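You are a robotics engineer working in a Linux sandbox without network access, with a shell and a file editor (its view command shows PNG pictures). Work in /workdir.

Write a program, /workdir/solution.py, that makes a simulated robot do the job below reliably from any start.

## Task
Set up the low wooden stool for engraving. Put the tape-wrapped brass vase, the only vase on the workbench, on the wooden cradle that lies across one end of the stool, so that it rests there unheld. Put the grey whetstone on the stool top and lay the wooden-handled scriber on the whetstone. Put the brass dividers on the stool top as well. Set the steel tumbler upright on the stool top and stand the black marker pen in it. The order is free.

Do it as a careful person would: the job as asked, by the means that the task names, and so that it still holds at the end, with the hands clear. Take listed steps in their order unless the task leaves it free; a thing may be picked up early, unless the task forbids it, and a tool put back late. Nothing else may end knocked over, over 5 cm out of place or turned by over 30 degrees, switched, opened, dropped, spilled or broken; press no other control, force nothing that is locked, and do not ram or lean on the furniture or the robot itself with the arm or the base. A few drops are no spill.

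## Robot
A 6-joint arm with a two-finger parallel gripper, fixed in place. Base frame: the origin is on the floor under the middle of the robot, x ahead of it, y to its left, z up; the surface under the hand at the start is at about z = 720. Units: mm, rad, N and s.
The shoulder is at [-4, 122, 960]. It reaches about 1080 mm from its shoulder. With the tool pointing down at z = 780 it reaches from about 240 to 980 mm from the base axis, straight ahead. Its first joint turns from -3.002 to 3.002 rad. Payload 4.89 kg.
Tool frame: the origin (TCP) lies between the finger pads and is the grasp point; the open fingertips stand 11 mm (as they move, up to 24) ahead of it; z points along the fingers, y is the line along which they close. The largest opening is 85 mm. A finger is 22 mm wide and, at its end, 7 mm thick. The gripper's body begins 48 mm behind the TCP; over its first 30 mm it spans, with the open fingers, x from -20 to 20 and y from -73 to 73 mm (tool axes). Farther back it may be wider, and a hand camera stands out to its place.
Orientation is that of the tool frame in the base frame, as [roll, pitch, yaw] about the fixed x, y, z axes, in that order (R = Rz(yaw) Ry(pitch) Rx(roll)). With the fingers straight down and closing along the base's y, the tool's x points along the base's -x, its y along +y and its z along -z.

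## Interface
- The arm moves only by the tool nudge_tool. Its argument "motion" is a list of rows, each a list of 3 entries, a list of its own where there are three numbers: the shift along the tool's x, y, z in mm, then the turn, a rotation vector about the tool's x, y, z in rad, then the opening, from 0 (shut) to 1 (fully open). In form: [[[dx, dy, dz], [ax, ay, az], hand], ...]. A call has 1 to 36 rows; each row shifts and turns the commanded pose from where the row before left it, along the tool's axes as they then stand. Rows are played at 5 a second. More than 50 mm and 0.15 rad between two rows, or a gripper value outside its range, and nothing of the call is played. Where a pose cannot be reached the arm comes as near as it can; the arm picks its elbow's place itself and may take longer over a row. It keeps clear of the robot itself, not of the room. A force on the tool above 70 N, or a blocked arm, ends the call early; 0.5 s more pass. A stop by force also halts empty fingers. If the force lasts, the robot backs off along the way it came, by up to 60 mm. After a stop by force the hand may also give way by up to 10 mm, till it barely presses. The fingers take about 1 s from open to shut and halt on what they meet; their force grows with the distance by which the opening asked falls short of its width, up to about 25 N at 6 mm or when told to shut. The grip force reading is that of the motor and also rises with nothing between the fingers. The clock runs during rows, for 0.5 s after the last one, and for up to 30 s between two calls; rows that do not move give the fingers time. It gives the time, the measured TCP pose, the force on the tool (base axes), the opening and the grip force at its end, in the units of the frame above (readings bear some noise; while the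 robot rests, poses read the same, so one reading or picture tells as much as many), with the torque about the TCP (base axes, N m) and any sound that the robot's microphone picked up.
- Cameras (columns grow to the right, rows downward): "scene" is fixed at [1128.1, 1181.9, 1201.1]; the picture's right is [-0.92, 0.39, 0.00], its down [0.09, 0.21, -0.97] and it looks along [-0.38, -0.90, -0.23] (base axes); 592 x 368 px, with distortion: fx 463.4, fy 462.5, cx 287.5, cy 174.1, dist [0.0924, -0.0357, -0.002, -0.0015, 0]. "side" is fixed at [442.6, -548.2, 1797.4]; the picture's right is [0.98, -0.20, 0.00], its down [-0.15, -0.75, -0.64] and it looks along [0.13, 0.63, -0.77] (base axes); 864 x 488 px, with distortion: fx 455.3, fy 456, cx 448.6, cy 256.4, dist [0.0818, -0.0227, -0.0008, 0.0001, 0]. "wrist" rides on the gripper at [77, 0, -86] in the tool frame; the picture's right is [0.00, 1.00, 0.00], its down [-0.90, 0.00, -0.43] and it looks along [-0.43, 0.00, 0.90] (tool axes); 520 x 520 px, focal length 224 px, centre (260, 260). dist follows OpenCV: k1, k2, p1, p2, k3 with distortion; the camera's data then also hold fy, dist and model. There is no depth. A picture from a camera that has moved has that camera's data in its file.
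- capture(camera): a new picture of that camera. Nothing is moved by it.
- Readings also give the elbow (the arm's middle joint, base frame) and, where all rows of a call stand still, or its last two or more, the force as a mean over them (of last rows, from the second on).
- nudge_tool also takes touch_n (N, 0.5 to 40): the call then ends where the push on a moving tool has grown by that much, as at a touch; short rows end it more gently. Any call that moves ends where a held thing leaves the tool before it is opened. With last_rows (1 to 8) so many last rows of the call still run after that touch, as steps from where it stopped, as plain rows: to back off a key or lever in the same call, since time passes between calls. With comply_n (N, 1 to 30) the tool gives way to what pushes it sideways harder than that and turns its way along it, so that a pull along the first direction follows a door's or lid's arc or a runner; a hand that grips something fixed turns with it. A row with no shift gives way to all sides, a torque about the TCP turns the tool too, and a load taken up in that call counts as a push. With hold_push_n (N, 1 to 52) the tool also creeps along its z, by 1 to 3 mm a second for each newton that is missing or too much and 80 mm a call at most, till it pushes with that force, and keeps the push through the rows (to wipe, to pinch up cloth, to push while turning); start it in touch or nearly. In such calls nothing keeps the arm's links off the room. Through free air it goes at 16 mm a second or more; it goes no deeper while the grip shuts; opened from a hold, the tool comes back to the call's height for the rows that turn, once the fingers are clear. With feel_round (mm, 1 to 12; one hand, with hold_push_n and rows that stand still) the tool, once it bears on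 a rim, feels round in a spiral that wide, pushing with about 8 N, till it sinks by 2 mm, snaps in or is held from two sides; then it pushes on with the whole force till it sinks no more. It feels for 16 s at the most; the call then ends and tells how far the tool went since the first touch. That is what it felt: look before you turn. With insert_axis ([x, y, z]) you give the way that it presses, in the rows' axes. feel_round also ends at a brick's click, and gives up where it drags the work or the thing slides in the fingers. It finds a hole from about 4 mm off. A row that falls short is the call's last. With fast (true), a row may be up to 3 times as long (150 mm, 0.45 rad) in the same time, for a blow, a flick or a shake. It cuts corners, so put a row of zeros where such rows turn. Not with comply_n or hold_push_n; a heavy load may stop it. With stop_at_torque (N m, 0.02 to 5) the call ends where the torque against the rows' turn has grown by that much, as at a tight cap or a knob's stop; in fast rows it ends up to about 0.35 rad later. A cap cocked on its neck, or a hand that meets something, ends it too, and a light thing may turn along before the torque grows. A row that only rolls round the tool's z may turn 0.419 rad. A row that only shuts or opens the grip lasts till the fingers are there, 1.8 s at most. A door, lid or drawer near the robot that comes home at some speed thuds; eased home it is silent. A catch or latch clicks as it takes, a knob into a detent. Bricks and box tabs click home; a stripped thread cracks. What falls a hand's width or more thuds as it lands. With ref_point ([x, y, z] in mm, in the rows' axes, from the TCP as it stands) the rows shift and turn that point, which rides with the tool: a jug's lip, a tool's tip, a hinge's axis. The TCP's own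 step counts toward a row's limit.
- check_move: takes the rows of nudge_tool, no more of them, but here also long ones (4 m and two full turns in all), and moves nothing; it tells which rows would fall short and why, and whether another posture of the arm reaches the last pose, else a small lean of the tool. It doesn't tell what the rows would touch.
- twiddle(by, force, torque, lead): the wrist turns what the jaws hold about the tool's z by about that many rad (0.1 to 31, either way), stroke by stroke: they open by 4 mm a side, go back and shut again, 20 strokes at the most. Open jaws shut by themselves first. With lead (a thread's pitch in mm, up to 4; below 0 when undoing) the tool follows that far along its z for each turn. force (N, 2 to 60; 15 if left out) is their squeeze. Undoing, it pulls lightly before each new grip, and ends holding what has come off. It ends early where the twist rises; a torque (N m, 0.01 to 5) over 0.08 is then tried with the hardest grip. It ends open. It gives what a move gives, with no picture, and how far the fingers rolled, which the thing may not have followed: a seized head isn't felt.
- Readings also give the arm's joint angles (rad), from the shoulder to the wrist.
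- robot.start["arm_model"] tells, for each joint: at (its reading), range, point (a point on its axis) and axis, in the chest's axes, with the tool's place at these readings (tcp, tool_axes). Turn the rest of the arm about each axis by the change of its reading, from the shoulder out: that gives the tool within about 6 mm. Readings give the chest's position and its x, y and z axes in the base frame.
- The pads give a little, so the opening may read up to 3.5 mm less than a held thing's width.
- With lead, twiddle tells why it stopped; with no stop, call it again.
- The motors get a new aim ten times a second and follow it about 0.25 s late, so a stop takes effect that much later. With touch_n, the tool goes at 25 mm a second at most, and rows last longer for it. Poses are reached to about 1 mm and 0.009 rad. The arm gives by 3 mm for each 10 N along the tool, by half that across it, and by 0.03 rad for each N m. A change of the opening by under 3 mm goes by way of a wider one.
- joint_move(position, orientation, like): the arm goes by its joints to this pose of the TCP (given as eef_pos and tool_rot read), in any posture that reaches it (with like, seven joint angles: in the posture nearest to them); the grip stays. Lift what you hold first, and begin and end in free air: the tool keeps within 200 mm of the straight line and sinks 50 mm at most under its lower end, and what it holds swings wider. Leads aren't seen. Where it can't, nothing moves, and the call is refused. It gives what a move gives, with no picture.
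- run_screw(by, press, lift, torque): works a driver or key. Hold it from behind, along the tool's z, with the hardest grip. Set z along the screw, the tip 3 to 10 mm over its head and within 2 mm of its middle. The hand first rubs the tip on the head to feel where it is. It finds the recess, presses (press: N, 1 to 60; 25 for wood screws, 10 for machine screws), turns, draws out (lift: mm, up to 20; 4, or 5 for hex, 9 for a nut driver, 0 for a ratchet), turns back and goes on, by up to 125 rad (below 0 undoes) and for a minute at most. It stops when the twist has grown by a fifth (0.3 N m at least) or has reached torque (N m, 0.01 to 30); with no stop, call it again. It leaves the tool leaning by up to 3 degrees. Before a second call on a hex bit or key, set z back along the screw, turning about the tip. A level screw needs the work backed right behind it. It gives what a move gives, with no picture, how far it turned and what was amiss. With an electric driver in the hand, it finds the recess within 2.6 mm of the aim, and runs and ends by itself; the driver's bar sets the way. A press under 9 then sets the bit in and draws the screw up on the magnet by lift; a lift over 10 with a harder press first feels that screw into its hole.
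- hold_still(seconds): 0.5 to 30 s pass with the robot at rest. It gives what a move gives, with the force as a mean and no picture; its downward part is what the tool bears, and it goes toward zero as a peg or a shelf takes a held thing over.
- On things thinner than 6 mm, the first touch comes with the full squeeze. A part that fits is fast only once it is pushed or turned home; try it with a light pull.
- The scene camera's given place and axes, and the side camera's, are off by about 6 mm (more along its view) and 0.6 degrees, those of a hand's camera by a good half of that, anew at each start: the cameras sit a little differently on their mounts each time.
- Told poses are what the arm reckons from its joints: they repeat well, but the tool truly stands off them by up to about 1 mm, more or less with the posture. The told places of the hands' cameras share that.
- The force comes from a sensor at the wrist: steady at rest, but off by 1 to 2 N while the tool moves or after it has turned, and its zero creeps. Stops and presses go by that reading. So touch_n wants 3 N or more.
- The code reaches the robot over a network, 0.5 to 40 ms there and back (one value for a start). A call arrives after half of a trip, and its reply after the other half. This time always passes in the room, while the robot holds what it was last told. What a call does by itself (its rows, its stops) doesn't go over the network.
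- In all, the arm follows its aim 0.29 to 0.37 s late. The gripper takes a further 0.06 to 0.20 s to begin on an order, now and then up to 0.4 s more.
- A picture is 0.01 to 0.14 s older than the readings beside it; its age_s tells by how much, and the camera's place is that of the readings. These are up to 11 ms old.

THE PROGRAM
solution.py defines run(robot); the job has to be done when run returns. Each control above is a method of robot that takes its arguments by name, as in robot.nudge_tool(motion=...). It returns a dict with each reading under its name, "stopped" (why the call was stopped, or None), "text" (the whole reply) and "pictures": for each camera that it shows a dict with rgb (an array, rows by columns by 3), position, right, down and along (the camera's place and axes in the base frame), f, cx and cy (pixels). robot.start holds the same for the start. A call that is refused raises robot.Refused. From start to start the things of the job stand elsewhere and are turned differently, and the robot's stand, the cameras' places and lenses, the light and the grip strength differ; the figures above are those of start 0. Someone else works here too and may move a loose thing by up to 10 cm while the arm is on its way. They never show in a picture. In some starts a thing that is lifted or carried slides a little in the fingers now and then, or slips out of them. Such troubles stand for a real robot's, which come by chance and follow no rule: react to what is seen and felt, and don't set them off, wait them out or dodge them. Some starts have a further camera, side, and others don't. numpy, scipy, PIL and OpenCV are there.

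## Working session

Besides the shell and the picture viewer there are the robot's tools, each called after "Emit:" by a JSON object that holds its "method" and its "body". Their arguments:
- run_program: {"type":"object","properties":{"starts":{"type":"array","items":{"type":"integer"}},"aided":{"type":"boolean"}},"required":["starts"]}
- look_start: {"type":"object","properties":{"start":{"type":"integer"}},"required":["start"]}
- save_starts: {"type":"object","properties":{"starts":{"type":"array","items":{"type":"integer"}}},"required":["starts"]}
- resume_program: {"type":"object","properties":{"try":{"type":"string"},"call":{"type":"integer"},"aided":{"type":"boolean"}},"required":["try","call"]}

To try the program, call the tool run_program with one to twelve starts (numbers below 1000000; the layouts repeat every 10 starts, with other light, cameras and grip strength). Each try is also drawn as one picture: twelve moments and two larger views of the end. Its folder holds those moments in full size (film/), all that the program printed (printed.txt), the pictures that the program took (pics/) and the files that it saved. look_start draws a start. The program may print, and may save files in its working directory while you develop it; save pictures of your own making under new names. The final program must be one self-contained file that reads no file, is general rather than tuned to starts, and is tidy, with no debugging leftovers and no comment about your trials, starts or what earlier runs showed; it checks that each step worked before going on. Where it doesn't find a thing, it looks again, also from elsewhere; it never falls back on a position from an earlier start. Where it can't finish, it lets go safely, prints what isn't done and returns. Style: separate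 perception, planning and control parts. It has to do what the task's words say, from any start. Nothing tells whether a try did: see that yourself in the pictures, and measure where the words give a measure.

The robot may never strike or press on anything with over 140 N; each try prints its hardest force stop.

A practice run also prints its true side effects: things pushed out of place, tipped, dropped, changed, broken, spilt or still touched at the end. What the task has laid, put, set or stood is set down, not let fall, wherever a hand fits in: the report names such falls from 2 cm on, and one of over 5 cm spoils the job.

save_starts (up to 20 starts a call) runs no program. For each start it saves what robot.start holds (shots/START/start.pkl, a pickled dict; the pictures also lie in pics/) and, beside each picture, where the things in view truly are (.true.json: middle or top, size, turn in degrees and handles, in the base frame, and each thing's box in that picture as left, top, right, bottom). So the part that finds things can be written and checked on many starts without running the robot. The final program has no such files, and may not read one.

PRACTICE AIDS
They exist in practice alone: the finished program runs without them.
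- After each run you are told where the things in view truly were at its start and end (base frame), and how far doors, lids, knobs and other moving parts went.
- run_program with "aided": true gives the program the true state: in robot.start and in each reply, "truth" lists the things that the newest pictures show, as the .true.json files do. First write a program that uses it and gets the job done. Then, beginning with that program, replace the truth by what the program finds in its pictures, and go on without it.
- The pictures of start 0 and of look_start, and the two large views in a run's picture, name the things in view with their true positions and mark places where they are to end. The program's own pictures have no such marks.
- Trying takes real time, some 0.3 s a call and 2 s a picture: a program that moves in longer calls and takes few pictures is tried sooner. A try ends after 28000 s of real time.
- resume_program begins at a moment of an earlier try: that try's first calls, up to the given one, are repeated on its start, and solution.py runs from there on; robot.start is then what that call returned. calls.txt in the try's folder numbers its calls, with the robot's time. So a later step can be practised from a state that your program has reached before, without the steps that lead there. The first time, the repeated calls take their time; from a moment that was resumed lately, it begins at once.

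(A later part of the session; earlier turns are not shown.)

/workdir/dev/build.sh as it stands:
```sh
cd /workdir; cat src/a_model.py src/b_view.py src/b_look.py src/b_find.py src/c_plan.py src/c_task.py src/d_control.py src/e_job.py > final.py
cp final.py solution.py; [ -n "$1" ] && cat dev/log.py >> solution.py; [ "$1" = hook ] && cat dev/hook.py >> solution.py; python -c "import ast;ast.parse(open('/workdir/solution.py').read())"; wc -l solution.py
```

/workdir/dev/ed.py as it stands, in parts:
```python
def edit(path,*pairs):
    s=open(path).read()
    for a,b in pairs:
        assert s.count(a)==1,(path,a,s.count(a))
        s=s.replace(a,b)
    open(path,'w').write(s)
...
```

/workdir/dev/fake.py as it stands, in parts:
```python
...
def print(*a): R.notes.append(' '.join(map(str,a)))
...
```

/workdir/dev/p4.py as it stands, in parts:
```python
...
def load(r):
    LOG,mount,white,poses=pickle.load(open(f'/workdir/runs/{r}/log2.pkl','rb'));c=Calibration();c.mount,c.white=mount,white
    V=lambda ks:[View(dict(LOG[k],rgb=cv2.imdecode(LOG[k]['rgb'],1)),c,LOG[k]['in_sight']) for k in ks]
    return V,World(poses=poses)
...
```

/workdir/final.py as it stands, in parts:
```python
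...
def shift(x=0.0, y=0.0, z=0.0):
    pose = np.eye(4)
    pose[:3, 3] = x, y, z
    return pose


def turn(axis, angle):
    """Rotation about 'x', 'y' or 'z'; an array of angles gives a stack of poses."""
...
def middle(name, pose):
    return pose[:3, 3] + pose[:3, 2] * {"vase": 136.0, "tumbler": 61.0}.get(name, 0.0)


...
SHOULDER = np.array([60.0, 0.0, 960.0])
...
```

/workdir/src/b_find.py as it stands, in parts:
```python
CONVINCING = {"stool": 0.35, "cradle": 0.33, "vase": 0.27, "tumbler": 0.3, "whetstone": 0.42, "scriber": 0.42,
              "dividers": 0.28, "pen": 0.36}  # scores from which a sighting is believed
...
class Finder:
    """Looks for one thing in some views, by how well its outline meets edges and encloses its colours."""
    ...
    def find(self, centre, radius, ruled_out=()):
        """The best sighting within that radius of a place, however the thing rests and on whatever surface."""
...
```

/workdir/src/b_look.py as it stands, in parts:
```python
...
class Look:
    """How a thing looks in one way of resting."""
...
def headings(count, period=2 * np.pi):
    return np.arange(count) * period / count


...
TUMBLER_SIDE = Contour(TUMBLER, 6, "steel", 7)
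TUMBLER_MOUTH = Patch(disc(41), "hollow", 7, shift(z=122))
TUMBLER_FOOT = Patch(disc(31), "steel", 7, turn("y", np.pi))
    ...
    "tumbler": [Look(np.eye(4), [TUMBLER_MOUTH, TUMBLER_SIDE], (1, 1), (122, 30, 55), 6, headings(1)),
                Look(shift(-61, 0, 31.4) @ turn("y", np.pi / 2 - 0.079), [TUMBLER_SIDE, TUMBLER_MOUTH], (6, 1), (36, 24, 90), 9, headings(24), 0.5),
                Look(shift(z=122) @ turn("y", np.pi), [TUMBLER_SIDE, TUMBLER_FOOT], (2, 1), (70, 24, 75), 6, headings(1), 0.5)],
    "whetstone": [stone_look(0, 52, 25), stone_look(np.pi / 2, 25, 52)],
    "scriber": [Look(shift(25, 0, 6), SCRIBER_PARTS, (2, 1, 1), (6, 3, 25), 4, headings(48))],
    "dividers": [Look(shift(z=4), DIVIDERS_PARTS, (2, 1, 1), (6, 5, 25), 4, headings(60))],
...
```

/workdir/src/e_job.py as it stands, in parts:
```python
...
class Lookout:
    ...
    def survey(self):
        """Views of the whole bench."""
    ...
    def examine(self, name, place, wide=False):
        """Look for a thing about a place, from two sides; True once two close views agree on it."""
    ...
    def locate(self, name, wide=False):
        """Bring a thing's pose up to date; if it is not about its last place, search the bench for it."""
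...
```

```bash
cd /workdir && cat src/c_task.py
```

```text
@dataclass
class Grasp:
    """A way to take a thing. `tool` and `ready` (where the last approach begins) are in the thing's frame."""
    tool: np.ndarray
    ready: np.ndarray
    opening: float          # before the fingers shut
    width: float            # once they have shut
    release: float          # to let go
    cost: float
    sideways: bool = False  # the hand comes from the side of the standing thing, and leaves that way
    grounded: bool = False  # the fingertips feel for the support first
    parking: tuple = None   # poses and their costs, if the thing is only to be put where it can be taken better

    def lift(self, pose):
        """The shift that raises the thing from that pose: back along a steep approach, else straight up."""
        way = (pose @ (self.ready - self.tool))[:3, 3]
        return shift(*LIFT * (way / way[2] if unit(way)[2] > 0.5 else UP))


SPINS = np.radians(np.arange(-180, 180, 10))
LIFT = 45.0


def from_the_side(height, dip, depth, camera_up=True):
    """The tool at a round thing's axis, pointing along x and down by dip degrees, with the axis that deep in the hand."""
    return shift(z=height) @ turn("y", np.radians(dip - 90)) @ turn("z", np.pi * camera_up) @ FINGERS_DOWN @ shift(z=depth)


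def vase_grasps():
    """By the stem, level and deep in the hand so that the belly rests on the fingers; failing that, aslant."""
    kinds = [(from_the_side(72, 0, 23), 33, 0), (from_the_side(75, 20, 0, False), 28, 60),
             (from_the_side(71, 27, -5, False), 28, 70), (from_the_side(274, 35, -4, False), 33, 140)]
    for (hand, width, cost), spin in itertools.product(kinds, SPINS):
        yield Grasp(turn("z", spin) @ hand, turn("z", spin) @ shift(-95, 0, 20) @ hand, 66, width, 66, cost, sideways=True)


def tumbler_grasps():
    """Round the narrow lower part, so that it seats in the fingers; failing that, by the rim with one finger inside."""
    for (height, dip, depth), spin in itertools.product(((42, 15, 2), (44, 22, -3)), SPINS):
        hand = from_the_side(height, dip, depth)
        yield Grasp(turn("z", spin) @ hand, turn("z", spin) @ shift(-85, 0, 25) @ hand, FULL_OPENING, 70, FULL_OPENING, dip - 15,
                    sideways=True)
    for spin, lean, flip in itertools.product(SPINS[::2], (0, 15, -15, 30, -30), (0, np.pi)):
        tool = (turn("z", spin) @ shift(0, 38.6, 96 + abs(lean) / 6) @ turn("x", -0.08) @ turn("y", np.radians(lean))
                @ turn("z", flip) @ FINGERS_DOWN @ shift(z=-12))
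        yield Grasp(tool, shift(z=75) @ tool, 30, 7, 24, 80 + 0.3 * abs(lean))


def lying_grasps(name, places, leans):
    """From above, across a thing that lies along its x, at these places and leaning along it by these degrees."""
    opening, width = {"whetstone": (82, 52), "scriber": (38, 12), "dividers": (50, 18), "pen": (42, 17)}[name]
    grounded = name != "whetstone"
    for place, lean, flip, squeezed in itertools.product(places, leans, (0, np.pi), (False, True)):
        tip = 1 - REST_HEIGHT[name] + 11 * abs(np.sin(np.radians(lean))) + (0 if grounded else 4)
        tool = (shift(place, 0, tip) @ turn("y", np.radians(lean)) @ turn("z", flip) @ FINGERS_DOWN
                @ shift(z=-fingertip_reach(width)))
        cost = 0.4 * abs(lean - leans[0]) + 0.6 * abs(place - places[0]) + 12 * squeezed
        ready = shift(60 * np.tan(np.radians(lean)) * (abs(lean - leans[0]) > 20), 0, 60) @ tool
        yield Grasp(tool, ready, width + 15 if squeezed else opening, width, width + 15, cost, grounded=grounded)


ANY_LEAN = (0, 15, -15, 28, -28, 42, -42, 55, -55)


def grasps(name):
    """The ways to take a thing to its goal. The pen is taken aslant, by its cap, to be stood up."""
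    if name in ("vase", "tumbler"):
        return list(vase_grasps() if name == "vase" else tumbler_grasps())
    if name == "pen":
        return list(lying_grasps(name, (36, 28), (45, 38, 52)))
    places = {"whetstone": (0, -14, 14, -28, 28), "scriber": (-14, -26, -2, -40, -54), "dividers": (-22, -8, -40, -60, 12)}[name]
    return list(lying_grasps(name, places, ANY_LEAN))


def parking_grasps(name):
    """The ways to take a thing only to put it elsewhere on the bench."""
    if name == "pen":
        return list(lying_grasps(name, (0, 20, -20, 38, -38), ANY_LEAN))
    if name not in ("vase", "tumbler"):
        return grasps(name)
    height, width, opening = (76, 30, 66) if name == "vase" else (50, 70, FULL_OPENING)
    hands = [(from_the_side(height, dip, 0, camera_up), abs(dip))
             for dip in (0, 20, -20, 35, -35, 48, -48) for camera_up in (True, False)]
    return [Grasp(turn("z", spin) @ hand, turn("z", spin) @ hand @ shift(z=-85), opening, width, opening, cost, sideways=True)
            for (hand, cost), spin in itertools.product(hands, SPINS)]


SUPPORT = {"vase": "cradle", "whetstone": "stool", "scriber": "whetstone", "dividers": "stool", "tumbler": "stool",
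           "pen": "tumbler"}
LAYOUT = {"whetstone": (-135, 50), "dividers": (-80, -72), "tumbler": (-12, 14)}  # on the stool top, where it is free


def free_spots(world, name, count=5):
    """The best free places on the stool top, as (pose, cost)."""
    turns = (0,) if name == "tumbler" else (0, 0.35, -0.35, np.pi / 2)
    options = np.array(list(itertools.product(range(-120, 121, 15), range(-120, 121, 15), turns)))
    local = turn("z", options[:, 2])
    local[:, :3, 3] = np.c_[options[:, :2] + LAYOUT[name], np.full(len(local), REST_HEIGHT[name])]
    hull = SHAPES[name].hull()
    from_edge = (STOOL_HALF - np.abs(apply(local, hull)[..., :2])).min((1, 2))
    poses = world.poses["stool"] @ local
    others = [(SHAPES[n], p) for n, p in world.poses.items() if n not in (name, "stool")]
    gap = gap_to(others, carried(poses, np.c_[hull, np.zeros(len(hull))]))
    cost = 0.15 * np.hypot(*options[:, :2].T) + 12 * np.abs(options[:, 2]) + 2 * np.maximum(0, 30 - gap)
    return [(poses[k], cost[k]) for k in np.argsort(cost) if from_edge[k] >= 20 and gap[k] >= 10][:count]


def goals(world, name):
    """Poses in which a thing may be set down, with their costs."""
    base = world.poses[SUPPORT[name]]
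    if name == "vase":
        options = [(base @ turn("z", spin), 0) for spin in SPINS]
    elif name == "tumbler":
        options = [(pose @ turn("z", spin), cost) for pose, cost in free_spots(world, name, 3) for spin in SPINS[::2]]
    elif name == "pen":
        options = [(base @ turn("z", spin) @ shift(foot, 0, TUMBLER_FLOOR + 2) @ turn("y", -np.pi / 2 + np.radians(lean))
                    @ shift(PEN_HALF), 0.5 * lean) for spin in SPINS[::2] for foot, lean in ((-5, 9), (-12, 14), (-17, 19))]
    else:
        on_top = base @ shift(z=REST_HEIGHT["whetstone"] + REST_HEIGHT[name])
        spots = [(on_top, 0)] if name == "scriber" else free_spots(world, name)
        options = [(pose @ turn("z", flip), cost) for pose, cost in spots for flip in (0, np.pi)]
    poses, costs = zip(*options)
    return np.array(poses), np.array(costs, float)


def rate(*checks):
    """Cost of each candidate from its (space, tool poses, clearance needed) checks; infinite where one fails."""
    joints = solve_joints(checks[0][1], checks[0][0].flipped)[0]
    joints[:, 4] = np.abs(joints[:, 4])
    slack = np.minimum(joints - JOINT_LOW, JOINT_HIGH - joints)
    cost = 40 * np.maximum(0, 0.35 - slack).sum(-1) + 1.5 * np.abs(joints[:, 5])
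    for space, tools, needed in checks:
        alive = np.flatnonzero(np.isfinite(cost))
        spare = space.room(tools[alive]) - needed
        cost[alive] += np.where(spare < 0, np.inf, 0.7 * np.maximum(0, 15 - spare))
    return cost


HOVER = {"pen": 135.0, "vase": 60.0, "tumbler": 70.0}  # how far over its goal a thing arrives, if not by the usual height
USUAL_HOVER = 45.0


@dataclass
class Place:
    """A way to set a thing down: the tool at the goal, above it, and withdrawn afterwards."""
    cost: float
    flipped: bool
    there: np.ndarray
    above: np.ndarray
    away: np.ndarray


def plan_places(world, joints, hold, grasp):
    """Ways to set the held thing down, coming from these joint angles, best first."""
    poses, preference = grasp.parking or goals(world, hold.name)
    there = poses @ inverse(hold.pose)
    above = shift(z=HOVER.get(hold.name, USUAL_HOVER)) @ there
    away = there @ inverse(grasp.tool) @ grasp.ready if grasp.sideways else shift(z=80) @ there
    places = []
    for flipped in (False, True)[:1 + grasp.sideways]:
        cost = preference + travel(joints, solve_joints(there, flipped)[0]) + rate(
            (Space(world, flipped, grasp.release, hold, (SUPPORT[hold.name], "stool")), there, 3),
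            (Space(world, flipped, grasp.width, hold), above, 8),
            (Space(world, flipped, grasp.release, touching=(hold.name,)), away, 8))
        places += [Place(cost[k], flipped, there[k], above[k], away[k]) for k in np.flatnonzero(np.isfinite(cost))]
    return sorted(places, key=lambda place: place.cost)


def rated_grasps(world, name, options, failed=()):
    """(Cost, grasp, flipped) for the grasps that have room, best first; those like the failed tool poses come late."""
    pose = world.poses[name]
    options = [grasp for grasp in options if abs((pose @ grasp.tool)[2, 1]) < 0.45]
    under = [n for n in ("stool", "cradle", "whetstone") if n != name and n in world.poses and lies_over(world, name, n)]
    rest = replace(world, poses={n: p for n, p in world.poses.items() if n != name})
    takes = []
    for flipped, opening in itertools.product((False, True)[:1 + (name in ("vase", "tumbler"))], {g.opening for g in options}):
        group = [grasp for grasp in options if grasp.opening == opening]
        tools, ready = pose @ np.array([(grasp.tool, grasp.ready) for grasp in group]).swapaxes(0, 1)
        lifted = np.array([grasp.lift(pose) for grasp in group]) @ tools
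        cost = rate((Space(world, flipped, opening, touching=(name, *under)), tools, 2),
                    (Space(world, flipped, opening), ready, 6), (Space(rest, flipped, opening), lifted, 4))
        cost += 80 * np.abs(tools[:, 2, 1])
        for tool in failed:
            cost += 50 * ((tools[:, :3, 2] @ tool[:3, 2] > 0.9) & (np.linalg.norm(tools[:, :3, 3] - tool[:3, 3], axis=1) < 30))
        takes += [(cost[k] + group[k].cost, group[k], flipped) for k in np.flatnonzero(np.isfinite(cost))]
    return sorted(takes, key=lambda take: take[0])


def parking_places(world, name):
    """Poses on bare spots of the bench, resting as now, from which a thing can be taken well; and their costs."""
    pose, options = world.poses[name], grasps(name)
    foot = (*middle(name, pose)[:2], apply(pose, SHAPES[name].hull())[:, 2].min())
    places = []
    for spot, spin in itertools.product(world.spots, SPINS[::4]):
        parked = shift(*spot, world.bench) @ turn("z", spin) @ shift(*np.negative(foot)) @ pose
        takes = rated_grasps(replace(world, poses={**world.poses, name: parked}), name, options)
        places += [(parked, take[0] + 0.02 * distance(parked, pose)) for take in takes[:1]]
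    if not places:
        raise NoWay(f"no place to park the {name}")
    return tuple(map(np.array, zip(*places)))


def feasible_grasp(world, start, start_flipped, name, takes):
    """The best of the takes that can be got to and let the thing be carried to a place, as (grasp, flipped); or None."""
    pose = world.poses[name]
    for detours, batch in itertools.product((0, 100), range(0, min(len(takes), 48), 8)):
        plans = []
        for cost, grasp, flipped in takes[batch:batch + 8]:
            hold = hold_of(name, pose, pose @ grasp.tool)
            places = plan_places(world, solve_joints(pose @ grasp.tool, flipped)[0], hold, grasp)
            plans += [(cost + place.cost, grasp, flipped, hold, place) for place in places[:1]]
        for _, grasp, flipped, hold, place in sorted(plans, key=lambda plan: plan[0])[:2 if detours else 8]:
            laden, empty = Space(world, flipped, grasp.width, hold), Space(world, start_flipped, grasp.opening)
            if (journey(laden, grasp.lift(pose) @ pose @ grasp.tool, place.above, place.flipped, detours) is not None
                    and journey(empty, start, pose @ grasp.ready, flipped) is not None):
                return grasp, flipped
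    return None


def plan_grasp(world, start, start_flipped, name, failed):
    """A grasp, and the wrist posture for it, that takes a thing to its goal or else to a better place on the bench."""
    plan = feasible_grasp(world, start, start_flipped, name, rated_grasps(world, name, grasps(name), failed))
    takes = [] if plan else rated_grasps(world, name, parking_grasps(name), failed)
    if takes:
        parking = parking_places(world, name)
        takes = [(cost, replace(grasp, parking=parking), flipped) for cost, grasp, flipped in takes]
        plan = feasible_grasp(world, start, start_flipped, name, takes)
    if not plan:
        raise NoWay(f"no way to take the {name}")
    return plan


def lies_over(world, name, support):
    """Whether a thing is on or just over the top of a box-shaped one."""
    local, top = apply(inverse(world.poses[support]), world.poses[name][None, :3, 3])[0], SHAPES[support].high
    return bool((np.abs(local[:2]) < top[:2]).all() and -4 < local[2] - top[2] < 70)


def loose_about_goal(world, name):
    """The loose things whose places matter when this one is set down."""
    if SUPPORT[name] != "stool":
        return [SUPPORT[name]] if SUPPORT[name] in SUPPORT else []
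    return [n for n in world.poses if n in SUPPORT and n not in (name, "vase", "pen") and lies_over(world, n, "stool")]


def in_place(world, name):
    """Whether a thing rests as the job asks, well inside the edges of its support."""
    support = SUPPORT[name]
    if name not in world.poses or support not in world.poses:
        return False
    local = inverse(world.poses[support]) @ world.poses[name]
    if name == "scriber":
        off, leeway = apply(local, np.array([[-15.0, 0, 0]]))[0, :2], (36, 17)
    elif name == "vase":
        off, leeway = local[:2, 3], (14, 60)
    else:
        off, leeway = apply(local, SHAPES[name].hull())[:, :2], STOOL_HALF
    resting = local[2, 2] > 0.95 and abs(local[2, 3] - SHAPES[support].high[2] - REST_HEIGHT[name]) < 9
    return bool(resting and (np.abs(off) < leeway).all())


def plan_survey(space, number):
    """Tool poses that show the reachable bench from well above: a near ring and, on the way back, a far one.

    Each further survey looks from other places.
    """
    rings = ((540, 1150, -10, (88, 62)), (420, 1150, 0, (35, 5, -25, -55)), (720, 1220, 10, (-35, -10, 15, 40, 65)))
    aside, yaw = np.radians(((0, 0), (12, 25), (-12, -25))[number % 3])
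    poses = []
    for radius, height, lean, azimuths in rings:
        for azimuth in np.radians(azimuths) + aside:
            pose = (shift(*SHOULDER[:2], height) @ turn("z", azimuth) @ shift(radius) @ turn("z", yaw)
                    @ turn("y", -np.radians(lean)) @ FINGERS_DOWN)
            options = np.array([pose, shift(z=90) @ pose])
            poses += list(options[replace(space, flipped=False).room(options) > 30][:1])
    return poses


CAMERA_ON_TOOL = shift(77, 0, -86) @ turn("y", -0.443) @ turn("z", np.pi / 2)


def plan_views(space, joints, target, reach, without, earlier):
    """(Tool pose, flipped) pairs that show a point from about that far off with nothing in between, best first.

    They look from other directions than the earlier camera places.
    """
    options = np.array(list(itertools.product(SPINS[::2], np.radians(range(0, 80, 15)), (1.0, 1.25))))
    cameras = shift(*target) @ turn("z", options[:, 0]) @ turn("y", -options[:, 1]) @ FINGERS_DOWN @ turn("z", np.pi / 2)
    cameras[:, :3, 3] -= reach * options[:, 2:] * cameras[:, :3, 2]
    tools = cameras @ turn("x", -0.25) @ inverse(CAMERA_ON_TOOL)
    sightlines = np.linspace(target + 25 * UP, cameras[:, :3, 3], 16, axis=1)
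    hidden = gap_to(space.solids(without), np.concatenate([sightlines, np.full((len(tools), 16, 1), 12)], -1)) < 0
    preference = 14 * options[:, 1] + 30 * (options[:, 2] - 1) + 100 * hidden
    for place in earlier:
        preference += 60 * (cameras[:, :3, 2] @ unit(target - place) > np.cos(0.45))
    views = []
    for flipped in (False, True):
        cost = preference + rate((replace(space, flipped=flipped), tools, 20)) + travel(joints, solve_joints(tools, flipped)[0])
        views += [(cost[k] + 25 * flipped, tools[k], flipped) for k in np.flatnonzero(np.isfinite(cost))]
    return [view[1:] for view in sorted(views, key=lambda view: view[0])]


def plan_retreat(space, tool):
    """The pose a short way up or back that gives the hand the most room."""
    options = np.array([shift(z=rise) @ tool @ shift(z=-back) for rise, back in ((0, 0), (60, 0), (0, 60), (40, 40), (20, 80))])
    return options[np.minimum(space.room(options), 40).argmax()]
```

```bash
cd /workdir && cat src/e_job.py; cat dev/log.py
```

```text
# ======================================================================================
# The job
# ======================================================================================

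class Lookout:
    """Takes the hand camera round and keeps the world up to date."""
    SEARCH_RADIUS = 1050.0
    VIEW_REACH = {"stool": 400.0, "cradle": 300.0, "vase": 330.0}
    USUAL_REACH = 240.0

    def __init__(self, arm, world):
        self.arm, self.world = arm, world
        self.calibration = Calibration()
        self.surveys = 0

    def views(self, shots):
        if not self.arm.hold:
            for picture, _ in shots:
                self.calibration.add(picture)
            self.calibration.solve()
        return [View(picture, self.calibration, in_sight) for picture, in_sight in shots]

    def survey(self):
        """Views of the whole bench."""
        shots = []
        for pose in plan_survey(self.arm.space(self.world), self.surveys):
            with contextlib.suppress(NoWay):
                self.arm.go(self.world, [(pose, False)])
                shots.append(self.arm.picture())
        self.surveys += 1
        if not shots:
            raise NoWay("no way to look over the bench")
        return self.views(shots)

    def look_at(self, place, reach, name, earlier):
        """Two views of a place, from other directions than the earlier camera places, to which theirs are added."""
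        shots = []
        for _ in range(2):
            self.arm.go(self.world, plan_views(self.arm.space(self.world), self.arm.joints, place, reach, (name,), earlier))
            shots.append(self.arm.picture())
            earlier.append(np.array(shots[-1][0]["position"]))
        return self.views(shots)

    def note(self, name, pose):
        self.world.poses[name] = aligned(name, pose, self.world.poses.get(name, pose)[:3, 0])

    def get_bearings(self):
        """Find the stool with its cradle, and whatever else shows from above."""
        poses = self.world.poses
        for _ in range(3):
            views = self.survey()
            for name in LOOKS:
                if name not in poses and (name == "stool" or "stool" in poses):
                    region = (poses["stool"][:3, 3], 230) if name == "cradle" else (SHOULDER, self.SEARCH_RADIUS)
                    sighting = Finder(self.world, name, views).find(*region)
                    if sighting.score > 0.8 * CONVINCING[name]:
                        self.note(name, sighting.pose)
            if "cradle" in poses:
                poses["stool"] = aligned("stool", poses["stool"], (poses["cradle"] - poses["stool"])[:3, 3])
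                self.world.clutter = other_brassware(self.world, views)
                self.world.spots = [pose[:2, 3] for pose in poses.values() if pose[2, 3] < self.world.bench + 20]
                return
        raise Setback("the stool with its cradle was not found")

    def examine(self, name, place, wide=False):
        """Look for a thing about a place, from two sides; True once two close views agree on it."""
        earlier = []
        for _ in range(3):
            reach = self.VIEW_REACH.get(name, self.USUAL_REACH) + 110 * wide
            views = self.look_at(place, reach, name, earlier)
            sighting = Finder(self.world, name, views).find(place, 0.7 * reach + 80 * wide)
            agreed = sighting.score > CONVINCING[name]
            if not agreed:  # it may have been moved between the two pictures
                sighting = Finder(self.world, name, views[1:]).find(place, 0.7 * reach)
                if sighting.score < CONVINCING[name]:
                    return False
            self.note(name, sighting.pose)
            place, before = middle(name, sighting.pose), place
            if agreed and not wide and np.linalg.norm(place - before) < 70:
                return True
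            wide = False
        return False

    def locate(self, name, wide=False):
        """Bring a thing's pose up to date; if it is not about its last place, search the bench for it."""
        with contextlib.suppress(NoWay):
            if name in self.world.poses and self.examine(name, middle(name, self.world.poses[name]), wide):
                return
        views, ruled_out = self.survey(), []
        for _ in range(3):
            sighting = Finder(self.world, name, views).find(SHOULDER, self.SEARCH_RADIUS, ruled_out)
            if sighting.score < 0.6 * CONVINCING[name]:
                break
            ruled_out.append(middle(name, sighting.pose))
            with contextlib.suppress(NoWay):
                if self.examine(name, ruled_out[-1], wide=True):
                    return
        raise Setback(f"the {name} was not found")

    def recheck(self, names, views=None):
        """Compare these things with the views, or with a picture from here; returns those that moved and those not seen."""
        views, moved, unseen = views or self.views([self.arm.picture()]), [], []
        for name in names:
            believed, pose = self.world.poses[name], Finder(self.world, name, views).track()
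            if pose is None:
                unseen.append(name)
            elif displacement(name, believed, aligned(name, pose, believed[:3, 0])) > (13 if name == "vase" else 7):
                self.note(name, pose)
                moved.append(name)
        return moved, unseen


class Job:
    TRIES = 6

    def __init__(self, robot):
        self.world, self.arm = World(), Arm(robot)
        self.lookout = Lookout(self.arm, self.world)
        self.tries = dict.fromkeys(SUPPORT, 0)
        self.done = set()
        self.lost = set()          # things that may have bounced or rolled from their believed place
        self.fallen = set()        # things that have slipped, and have not been set down properly since
        self.failed_grasps = []    # tool poses at which the hand met something or missed

    def run(self):
        self.lookout.get_bearings()
        while self.due():
            while self.due():
                self.attempt(self.due()[0])
            self.inspect()

    def due(self):
        """The things that are still to be placed and whose supports are ready."""
        return [name for name, support in SUPPORT.items() if name not in self.done and self.tries[name] < self.TRIES
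                and (support in self.done or support not in SUPPORT)]

    def attempt(self, name):
        self.tries[name] += 1
        try:
            if name == "vase":
                self.lookout.locate("cradle")
            if not self.check(name) or name in self.fallen:
                grasp = self.approach(name)
                self.move(name, grasp)
                if grasp.parking:
                    print(f"{name}: put down elsewhere, to be taken anew")
                elif name == "pen":  # it has been felt to reach the tumbler's floor
                    self.done.add(name)
                elif not self.check(name):
                    raise Setback("it did not stay in its place")
        except Setback as setback:
            print(f"{name}: {setback}")
            self.back_off()

    def check(self, name):
        """Look at a thing and record whether it is in its place."""
        self.done.discard(name)
        self.lookout.locate(name, wide=name in self.lost)
        self.lost.discard(name)
        if name == "tumbler" and self.world.poses[name][2, 2] < 0.9:
            self.done.discard("pen")
        if name != "pen" and in_place(self.world, name):
            self.done.add(name)
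        return name in self.done

    def inspect(self):
        """Look the stool over once more; what is no longer in its place becomes due again."""
        names = [name for name in SUPPORT if name in self.done and name != "pen"]
        try:
            views = self.lookout.look_at(apply(self.world.poses["stool"], np.array([[0.0, 0, 60]]))[0], 340, "stool", [])
            moved, unseen = self.lookout.recheck(names, views)
            for name in names:
                if name in moved + unseen or not in_place(self.world, name):
                    self.check(name)
        except Setback as setback:
            print(f"last look: {setback}")
            self.back_off()

    def move(self, name, grasp):
        origin = self.take(name, grasp)
        self.done.discard(name)
        self.fallen.discard(name)
        try:
            self.arm.slide(origin.above, 0.3)
            self.deliver(name, grasp)
        except Slip:
            self.note_fall(name)
            raise
        except Setback:
            if self.arm.hold:
                self.put_back(name, grasp, origin)
            raise

    def approach(self, name):
        """Bring the open hand before the thing, following it if it has been moved; returns the grasp."""
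        missed = False
        for _ in range(4):
            grasp, flipped = plan_grasp(self.world, self.arm.aim, self.arm.flipped, name, self.failed_grasps)
            pose, self.arm.order = self.world.poses[name], grasp.opening
            self.arm.go(self.world, [(pose @ grasp.ready, flipped)])
            moved, unseen = self.lookout.recheck([name])
            if not moved and (missed or not unseen):
                return grasp
            if unseen:
                self.lookout.locate(name)
                missed = displacement(name, pose, self.world.poses[name]) < 7
        raise Setback("it does not stay in one place")

    def take(self, name, grasp):
        """Go in and grip; returns the place from which the thing is taken."""
        arm, pose = self.arm, self.world.poses[name]
        goal, ready = pose @ grasp.tool, arm.aim
        if grasp.grounded:
            arm.slide(shift(z=18) @ goal)
            arm.feel(shift(z=-14) @ goal, 4, 2, expected=14)
            ahead = fingertip_reach(grasp.width) - fingertip_reach(grasp.opening)
            arm.slide(shift(z=1) @ arm.tool @ shift(z=-ahead))
        else:
            arm.feel(goal, 4, 5, expected=3)
        if distance(arm.tool, goal) > 14:
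            trouble = "the hand met something on its way in"
        elif abs(arm.grip(0) - grasp.width) > 4 + 0.22 * grasp.width:
            trouble = "the fingers did not close on it properly"
        else:
            arm.hold = hold_of(name, pose, arm.tool)
            return Place(0, arm.flipped, arm.aim, grasp.lift(pose) @ arm.aim, ready)
        self.failed_grasps.append(goal)
        arm.grip(grasp.opening)
        arm.slide(ready)
        raise Setback(trouble)

    def deliver(self, name, grasp):
        """Carry the held thing over its goal, see that all is there as believed, and set it down."""
        arm, world, support = self.arm, self.world, SUPPORT[name]
        for _ in range(5):
            places = plan_places(world, arm.joints, arm.hold, grasp)
            place = places[arm.go(world, [(place.above, place.flipped) for place in places])]
            if arm.note_settling():
                continue
            near = [] if grasp.parking else loose_about_goal(world, name)
            moved, unseen = self.lookout.recheck(near) if near else ([], [])
            if support in unseen and not self.check(support):
                raise Setback(f"the {support} is no longer in its place")
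            if moved or support in unseen:
                continue
            if self.lower(place) and not arm.note_settling():
                return self.release(name, grasp, place)
            arm.slide(place.above, 0.3)
        raise Setback("its support was not felt where it should be")

    def lower(self, place):
        """Feel down from above a place; True if the held thing lands at about the planned height."""
        touched = self.arm.feel(shift(z=25) @ place.there, 4, 5) or self.arm.feel(shift(z=-12) @ place.there, 3, 2, expected=17)
        return touched and distance(self.arm.tool, place.there) < 16 + self.arm.hold.sag(self.arm.width)

    def release(self, name, grasp, place):
        self.world.poses[name] = place.there @ self.arm.hold.pose
        self.arm.let_go(grasp.release)
        self.arm.slide(place.away @ inverse(place.there) @ self.arm.aim)
        self.arm.order = FULL_OPENING

    def put_back(self, name, grasp, origin):
        """Set the held thing down where it came from or, with no way there, on whatever is beneath it."""
        arm = self.arm
        try:
            try:
                arm.go(self.world, [(shift(z=rise) @ origin.above, origin.flipped) for rise in (50, 0)])
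                arm.feel(origin.above, 4, 5)
                self.lower(origin)
                self.release(name, grasp, origin)
            except NoWay:
                arm.feel(shift(z=self.world.bench - arm.aim[2, 3]) @ arm.aim, 4, 15)
        except Setback as setback:
            print(f"{name}, on its way back: {setback}")
        if arm.hold or arm.order == 0:
            self.note_fall(name)
            arm.let_go(grasp.release)

    def note_fall(self, name):
        """Believe the thing to be on the surface under the hand."""
        spot = self.arm.tool[:3, 3]
        self.world.poses[name] = shift(*spot[:2], ground(self.world, name, spot[None])[0] + REST_HEIGHT[name])
        self.lost.add(name)
        self.fallen.add(name)

    def back_off(self):
        """After a setback: get the empty hand into the open."""
        with contextlib.suppress(Setback):
            self.arm.order = max(self.arm.order, 40)
            self.arm.feel(plan_retreat(self.arm.space(self.world), self.arm.aim), 10, 5)
        self.arm.order = FULL_OPENING


def run(robot):
    job = Job(robot)
    try:
        job.run()
    except Setback as setback:
        print(setback)
    undone = [f"the {name} is not {'in' if name == 'pen' else 'on'} the {support}" for name, support in SUPPORT.items()
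              if name not in job.done]
    print("Not done: " + "; ".join(undone) if undone else "The stool is set up.")


# ---------------- development log (not part of the final program) ----------------
import builtins, pickle, time, traceback
np.set_printoptions(precision=1,suppress=True,linewidth=220)
OUT=open('out.txt','w');LOG=[];TRUTH={};T0=time.time();CTX=[''];LAST=[None]
def note(*a): builtins.print(*a,file=OUT,flush=True)
def print(*a): builtins.print(*a);note('>>>',*a)
KEYS={'vase':'brass vase','tumbler':'tumbler','stool':'stool top','cradle':'vase cradle','whetstone':'whetstone','scriber':'scriber','dividers':'brass dividers','pen':'marker pen'}
def take_truth(things):
    for t in things or ():
        for n,k in KEYS.items():
            if k in t['name']:
                c=np.array(t.get('centre',t.get('top')),float);y=np.radians(t.get('yaw',0))
                if n=='stool': c=(shift(*c)@turn('z',y-np.pi/2)@shift(66))[:3,3]
                if n=='cradle': c=(shift(*c)@turn('z',y-np.pi/2)@shift(-21,-2,19))[:3,3]
                if n in TRUTH and np.linalg.norm(TRUTH[n][0]-c)>6 and n not in CTX[0]: note('      !! truth moved',n,TRUTH[n][0],c,'tilt',t.get('tilt'))
                TRUTH[n]=(c,t.get('yaw'),t.get('tilt'))
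def vs(n,P):
    if P is None: return 'None'
    m=middle(n,P);s=f'{m} up {P[2,2]:.1f}'
    if n in TRUTH:
        d=m-TRUTH[n][0];s+=f' err {d} tilt {TRUTH[n][2]}'+(' BAD' if np.linalg.norm(d)>9 and n!='pen' or np.linalg.norm(d)>18 else '')
    return s
def wrapm(cls,name,after):
    f=getattr(cls,name)
    def g(self,*a,**k):
        t=time.time()
        try: r=f(self,*a,**k)
        except Setback as e:
            if name in('go','play'): note(f'    {name} raised',e,self.tool[:3,3],'w',self.width)
            raise
        after(self,r,time.time()-t,*a,**k);return r
    setattr(cls,name,g)
def _pic(self,r,t):
    LOG.append(dict(r[0],cam='wrist',tag=f'{len(LOG)}',tool=self.tool,truth=LAST[0],width=self.width,in_sight=r[1]))
    if self.hold and self.hold.name in TRUTH: note('    in hand off',middle(self.hold.name,self.tool@self.hold.pose)-TRUTH[self.hold.name][0],'tilt',TRUTH[self.hold.name][2],'w',self.width)
wrapm(Arm,'picture',_pic)
SC=[]
wrapm(Finder,'scan',lambda s,r,t,*a:SC.append(r.score))
wrapm(Finder,'find',lambda s,r,t,c,rad,*a:note(f'    find {s.name} pic{len(LOG)-1} n{len(s.views)} r{rad:.0f} score {r.score:.2f}',vs(s.name,r.pose),f'{t:.0f}s'))
wrapm(Finder,'track',lambda s,r,t:note(f'    track {s.name} pic{len(LOG)-1} n{len(s.views)} near {SC[-2]:.2f} far {SC[-1]:.2f}',vs(s.name,r)))
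wrapm(Arm,'feel',lambda s,r,t,g,*a,**k:note('    feel',r,'off',s.tool[:3,3]-g[:3,3],'F',s.state['wrist_force'],'w',s.width))
wrapm(Arm,'grip',lambda s,r,t,o:note('    grip',o,'->',r,'at',s.tool[:3,3]))
wrapm(Arm,'go',lambda s,r,t,w,e:note('    go',r,s.tool[:3,3],'z',s.tool[:3,2],'flip' if s.flipped else '',f"t{s.state['t']:.0f} {t:.0f}s") if s.hold or t>8 or r else None)
wrapm(Arm,'play',lambda s,r,t,p,**k:note('    STOP',r,s.tool[:3,3]) if r and 'touch_n' not in k else None)
wrapm(Job,'approach',lambda s,r,t,n:note('    grasp cost',r.cost,'open',r.opening,'z',s.arm.tool[:3,2],'q',s.arm.joints,f'{t:.0f}s'))
_attempt=Job.attempt
def attempt(self,name):
    CTX[0]='';note(f"== {name} try {self.tries[name]+1} t{self.arm.state['t']:.0f} real {time.time()-T0:.0f}");_attempt(self,name)
Job.attempt=attempt
_take=Job.take
def take(self,name,g): CTX[0]=name;return _take(self,name,g)
Job.take=take
_init=Job.__init__
def init(self,robot): _init(self,robot);JOB.append(self)
JOB=[];Job.__init__=init
_run=run
def run(robot):
    take_truth(robot.start.get('truth'))
    class Spy:
        def __getattr__(s,k): return getattr(real,k)
        def capture(s,**k):
            r=real.capture(**k);LAST[0]=r.get('truth');take_truth(LAST[0]);return r
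    real=robot;robot=Spy()
    try: _run(robot)
    except Exception: print(traceback.format_exc()[-900:])
    c=JOB[0].lookout.calibration;note('end real',round(time.time()-T0),'t',JOB[0].arm.state['t'],{n:middle(n,p) for n,p in JOB[0].world.poses.items()})
    for d in LOG: d['rgb']=cv2.imencode('.png',d['rgb'])[1]
    pickle.dump((LOG,c.mount,c.white,JOB[0].world.poses),open('log2.pkl','wb'))
```

View /workdir/start0/pics/000_side.png

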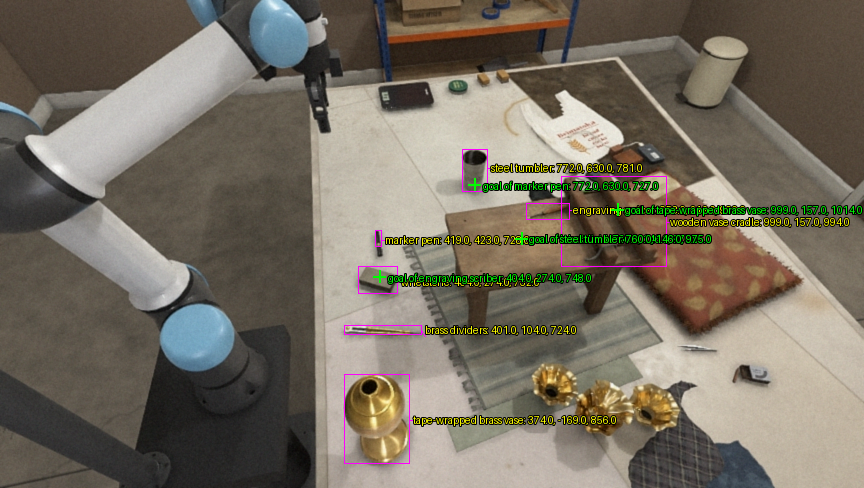

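```bash
cd /workdir && ls runs/ && ls runs/020* | head -30 && cat shots/0/pics/000_side.true.json | python -c "
import json,sys
d=json.load(sys.stdin)
for t in (d if isinstance(d,list) else d.get('things',d)): print(t)
" | cut -c1-330
```

```text
002_start0
003_start0
004_start2
005_start0
006_start0
007_start4
008_start4
009_start4
010_start4
011_start0
011_start1
012_start1
012_start7
013_start7
014_start0
014_start1
014_start2
014_start7
015_start15
015_start3
015_start6
015_start8
016_start10
016_start12
016_start14
016_start9
017_start20
018_start20
018_start25
019_start21
019_start22
019_start23
019_start24
019_start26
019_start27
019_start28
019_start29
020_start1
020_start15
020_start31
020_start38
020_start7
020_start8
021_start30
021_start32
021_start33
021_start34
021_start36
021_start39
022_start32
023_start32
runs/020_start1:
calls.txt
film
film.png
log2.pkl
out.txt
pics
printed.txt
solution.py

runs/020_start15:
calls.txt
film
film.png
log2.pkl
out.txt
pics
printed.txt
solution.py

runs/020_start31:
calls.txt
film
film.png
log2.pkl
out.txt
pics
printed.txt
solution.py

{'name': 'tape-wrapped brass vase', 'centre': [374.0, -169.0, 856.0], 'size': [119.0, 119.0, 273.0], 'yaw': -136.0, 'tilt': 0, 'foot_top_z': [720.0, 993.0], 'box': [344, 374, 409, 463]}
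{'name': 'wooden vase cradle', 'centre': [999.0, 157.0, 994.0], 'size': [275.0, 169.0, 38.0], 'yaw': 90.0, 'tilt': 0, 'foot_top_z': [975.0, 1013.0], 'box': [561, 176, 666, 266]}
{'name': 'whetstone', 'centre': [404.0, 274.0, 732.0], 'size': [52.0, 98.0, 25.0], 'yaw': 59.0, 'tilt': 0, 'foot_top_z': [720.0, 745.0], 'box': [358, 266, 397, 293]}
{'name': 'stool top', 'top': [760.0, 146.0, 975.0], 'size': [210.0, 280.0], 'yaw': 90.0}
{'name': 'engraving scriber', 'centre': [853.0, 212.0, 980.0], 'size': [124.0, 13.0, 13.0], 'yaw': -170.0, 'tilt': 2, 'foot_top_z': [972.0, 988.0], 'box': [526, 203, 569, 219]}
{'name': 'brass dividers', 'centre': [401.0, 104.0, 724.0], 'size': [217.0, 23.0, 8.0], 'yaw': -16.0, 'tilt': 0, 'foot_top_z': [720.0, 728.0], 'box': [344, 325, 421, 334]}
{'name': 'steel tumbler', 'centre': [772.0, 630.0, 781.0], 'size': [83.0, 81.0, 122.0], 'yaw': -57.0, 'tilt': 0, 'foot_top_z': [720.0, 842.0], 'box': [462, 149, 487, 191]}
{'name': 'marker pen', 'centre': [419.0, 423.0, 728.0], 'size': [15.0, 15.0, 94.0], 'yaw': -180.0, 'tilt': 89, 'foot_top_z': [717.0, 738.0], 'box': [375, 230, 381, 246]}
```

```bash
cd /workdir && cat dev/ed.py && cat > dev/e5.py <<'EOF'
from ed import *
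edit('src/b_look.py',
 ("""                Look(shift(-61, 0, 31.4) @ turn("y", np.pi / 2 - 0.079), [TUMBLER_SIDE, TUMBLER_MOUTH], (6, 1), (36, 24, 90), 9, headings(24), 0.5),
                Look(shift(z=122) @ turn("y", np.pi), [TUMBLER_SIDE, TUMBLER_FOOT], (2, 1), (70, 24, 75), 6, headings(1), 0.5)],""",
  """                Look(shift(-61, 0, 31.4) @ turn("y", np.pi / 2 - 0.079), [TUMBLER_SIDE, TUMBLER_MOUTH], (6, 1), (36, 24, 90), 9,
                     headings(24), balance=0.7),
                Look(shift(z=122) @ turn("y", np.pi), [TUMBLER_SIDE, TUMBLER_FOOT], (2, 1), (70, 24, 75), 6,
                     headings(1), balance=0.7)],"""))
edit('src/b_find.py', ('"tumbler": 0.3,', '"tumbler": 0.29,'))
edit('src/e_job.py',
 ("""    SEARCH_RADIUS = 1050.0
""", """    SEARCH_RADIUS = 1050.0  # round the shoulder
    ROLL_RADIUS = 600.0     # round the place where a thing fell
"""),
 ("""    def locate(self, name, wide=False):
        \"\"\"Bring a thing's pose up to date; if it is not about its last place, search the bench for it.\"\"\"
        with contextlib.suppress(NoWay):
            if name in self.world.poses and self.examine(name, middle(name, self.world.poses[name]), wide):
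                return
        views, ruled_out = self.survey(), []
        for _ in range(3):
            sighting = Finder(self.world, name, views).find(SHOULDER, self.SEARCH_RADIUS, ruled_out)
""", """    def locate(self, name, fallen=False):
        \"\"\"Bring a thing's pose up to date; if it is not about its last place, search the bench for it.\"\"\"
        last = middle(name, self.world.poses[name]) if name in self.world.poses else None
        with contextlib.suppress(NoWay):
            if last is not None and self.examine(name, last, wide=fallen):
                return
        region = (last, self.ROLL_RADIUS) if fallen else (SHOULDER, self.SEARCH_RADIUS)
        views, ruled_out = self.survey(), []
        for _ in range(3):
            sighting = Finder(self.world, name, views).find(*region, ruled_out)
"""),
 ("self.lookout.locate(name, wide=name in self.lost)", "self.lookout.locate(name, fallen=name in self.lost)"))
EOF
PYTHONPATH=dev python dev/e5.py && bash dev/build.sh log && export OMP_NUM_THREADS=1 OPENBLAS_NUM_THREADS=1 && cp final.py /tmp/f0.py && timeout 500 python dev/fake.py /tmp/f0.py 0 3 | tail -12
```

```text
def edit(path,*pairs):
    s=open(path).read()
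    for a,b in pairs:
        assert s.count(a)==1,(path,a,s.count(a))
        s=s.replace(a,b)
    open(path,'w').write(s)
def between(path,start,end,new):
    s=open(path).read();a=s.index(start);b=s.index(end,a) if end else len(s)
    open(path,'w').write(s[:a]+new+s[b:])
1783 solution.py
0 OK  13s t262 slip tumbler k1 at [204. 756. 756.] h-40 | tumbler: it slipped out of the fingers
1 OK  12s t245 moved scriber [832. 214. 981.]
2 OK  17s t286 moved vase [635. -12. 856.] | slip tumbler k1 at [501. 555. 756.] h138 | tumbler: it slipped out of the fingers | tumbler grasp cost 89 | pen: put down elsewhere, to be taken anew
```

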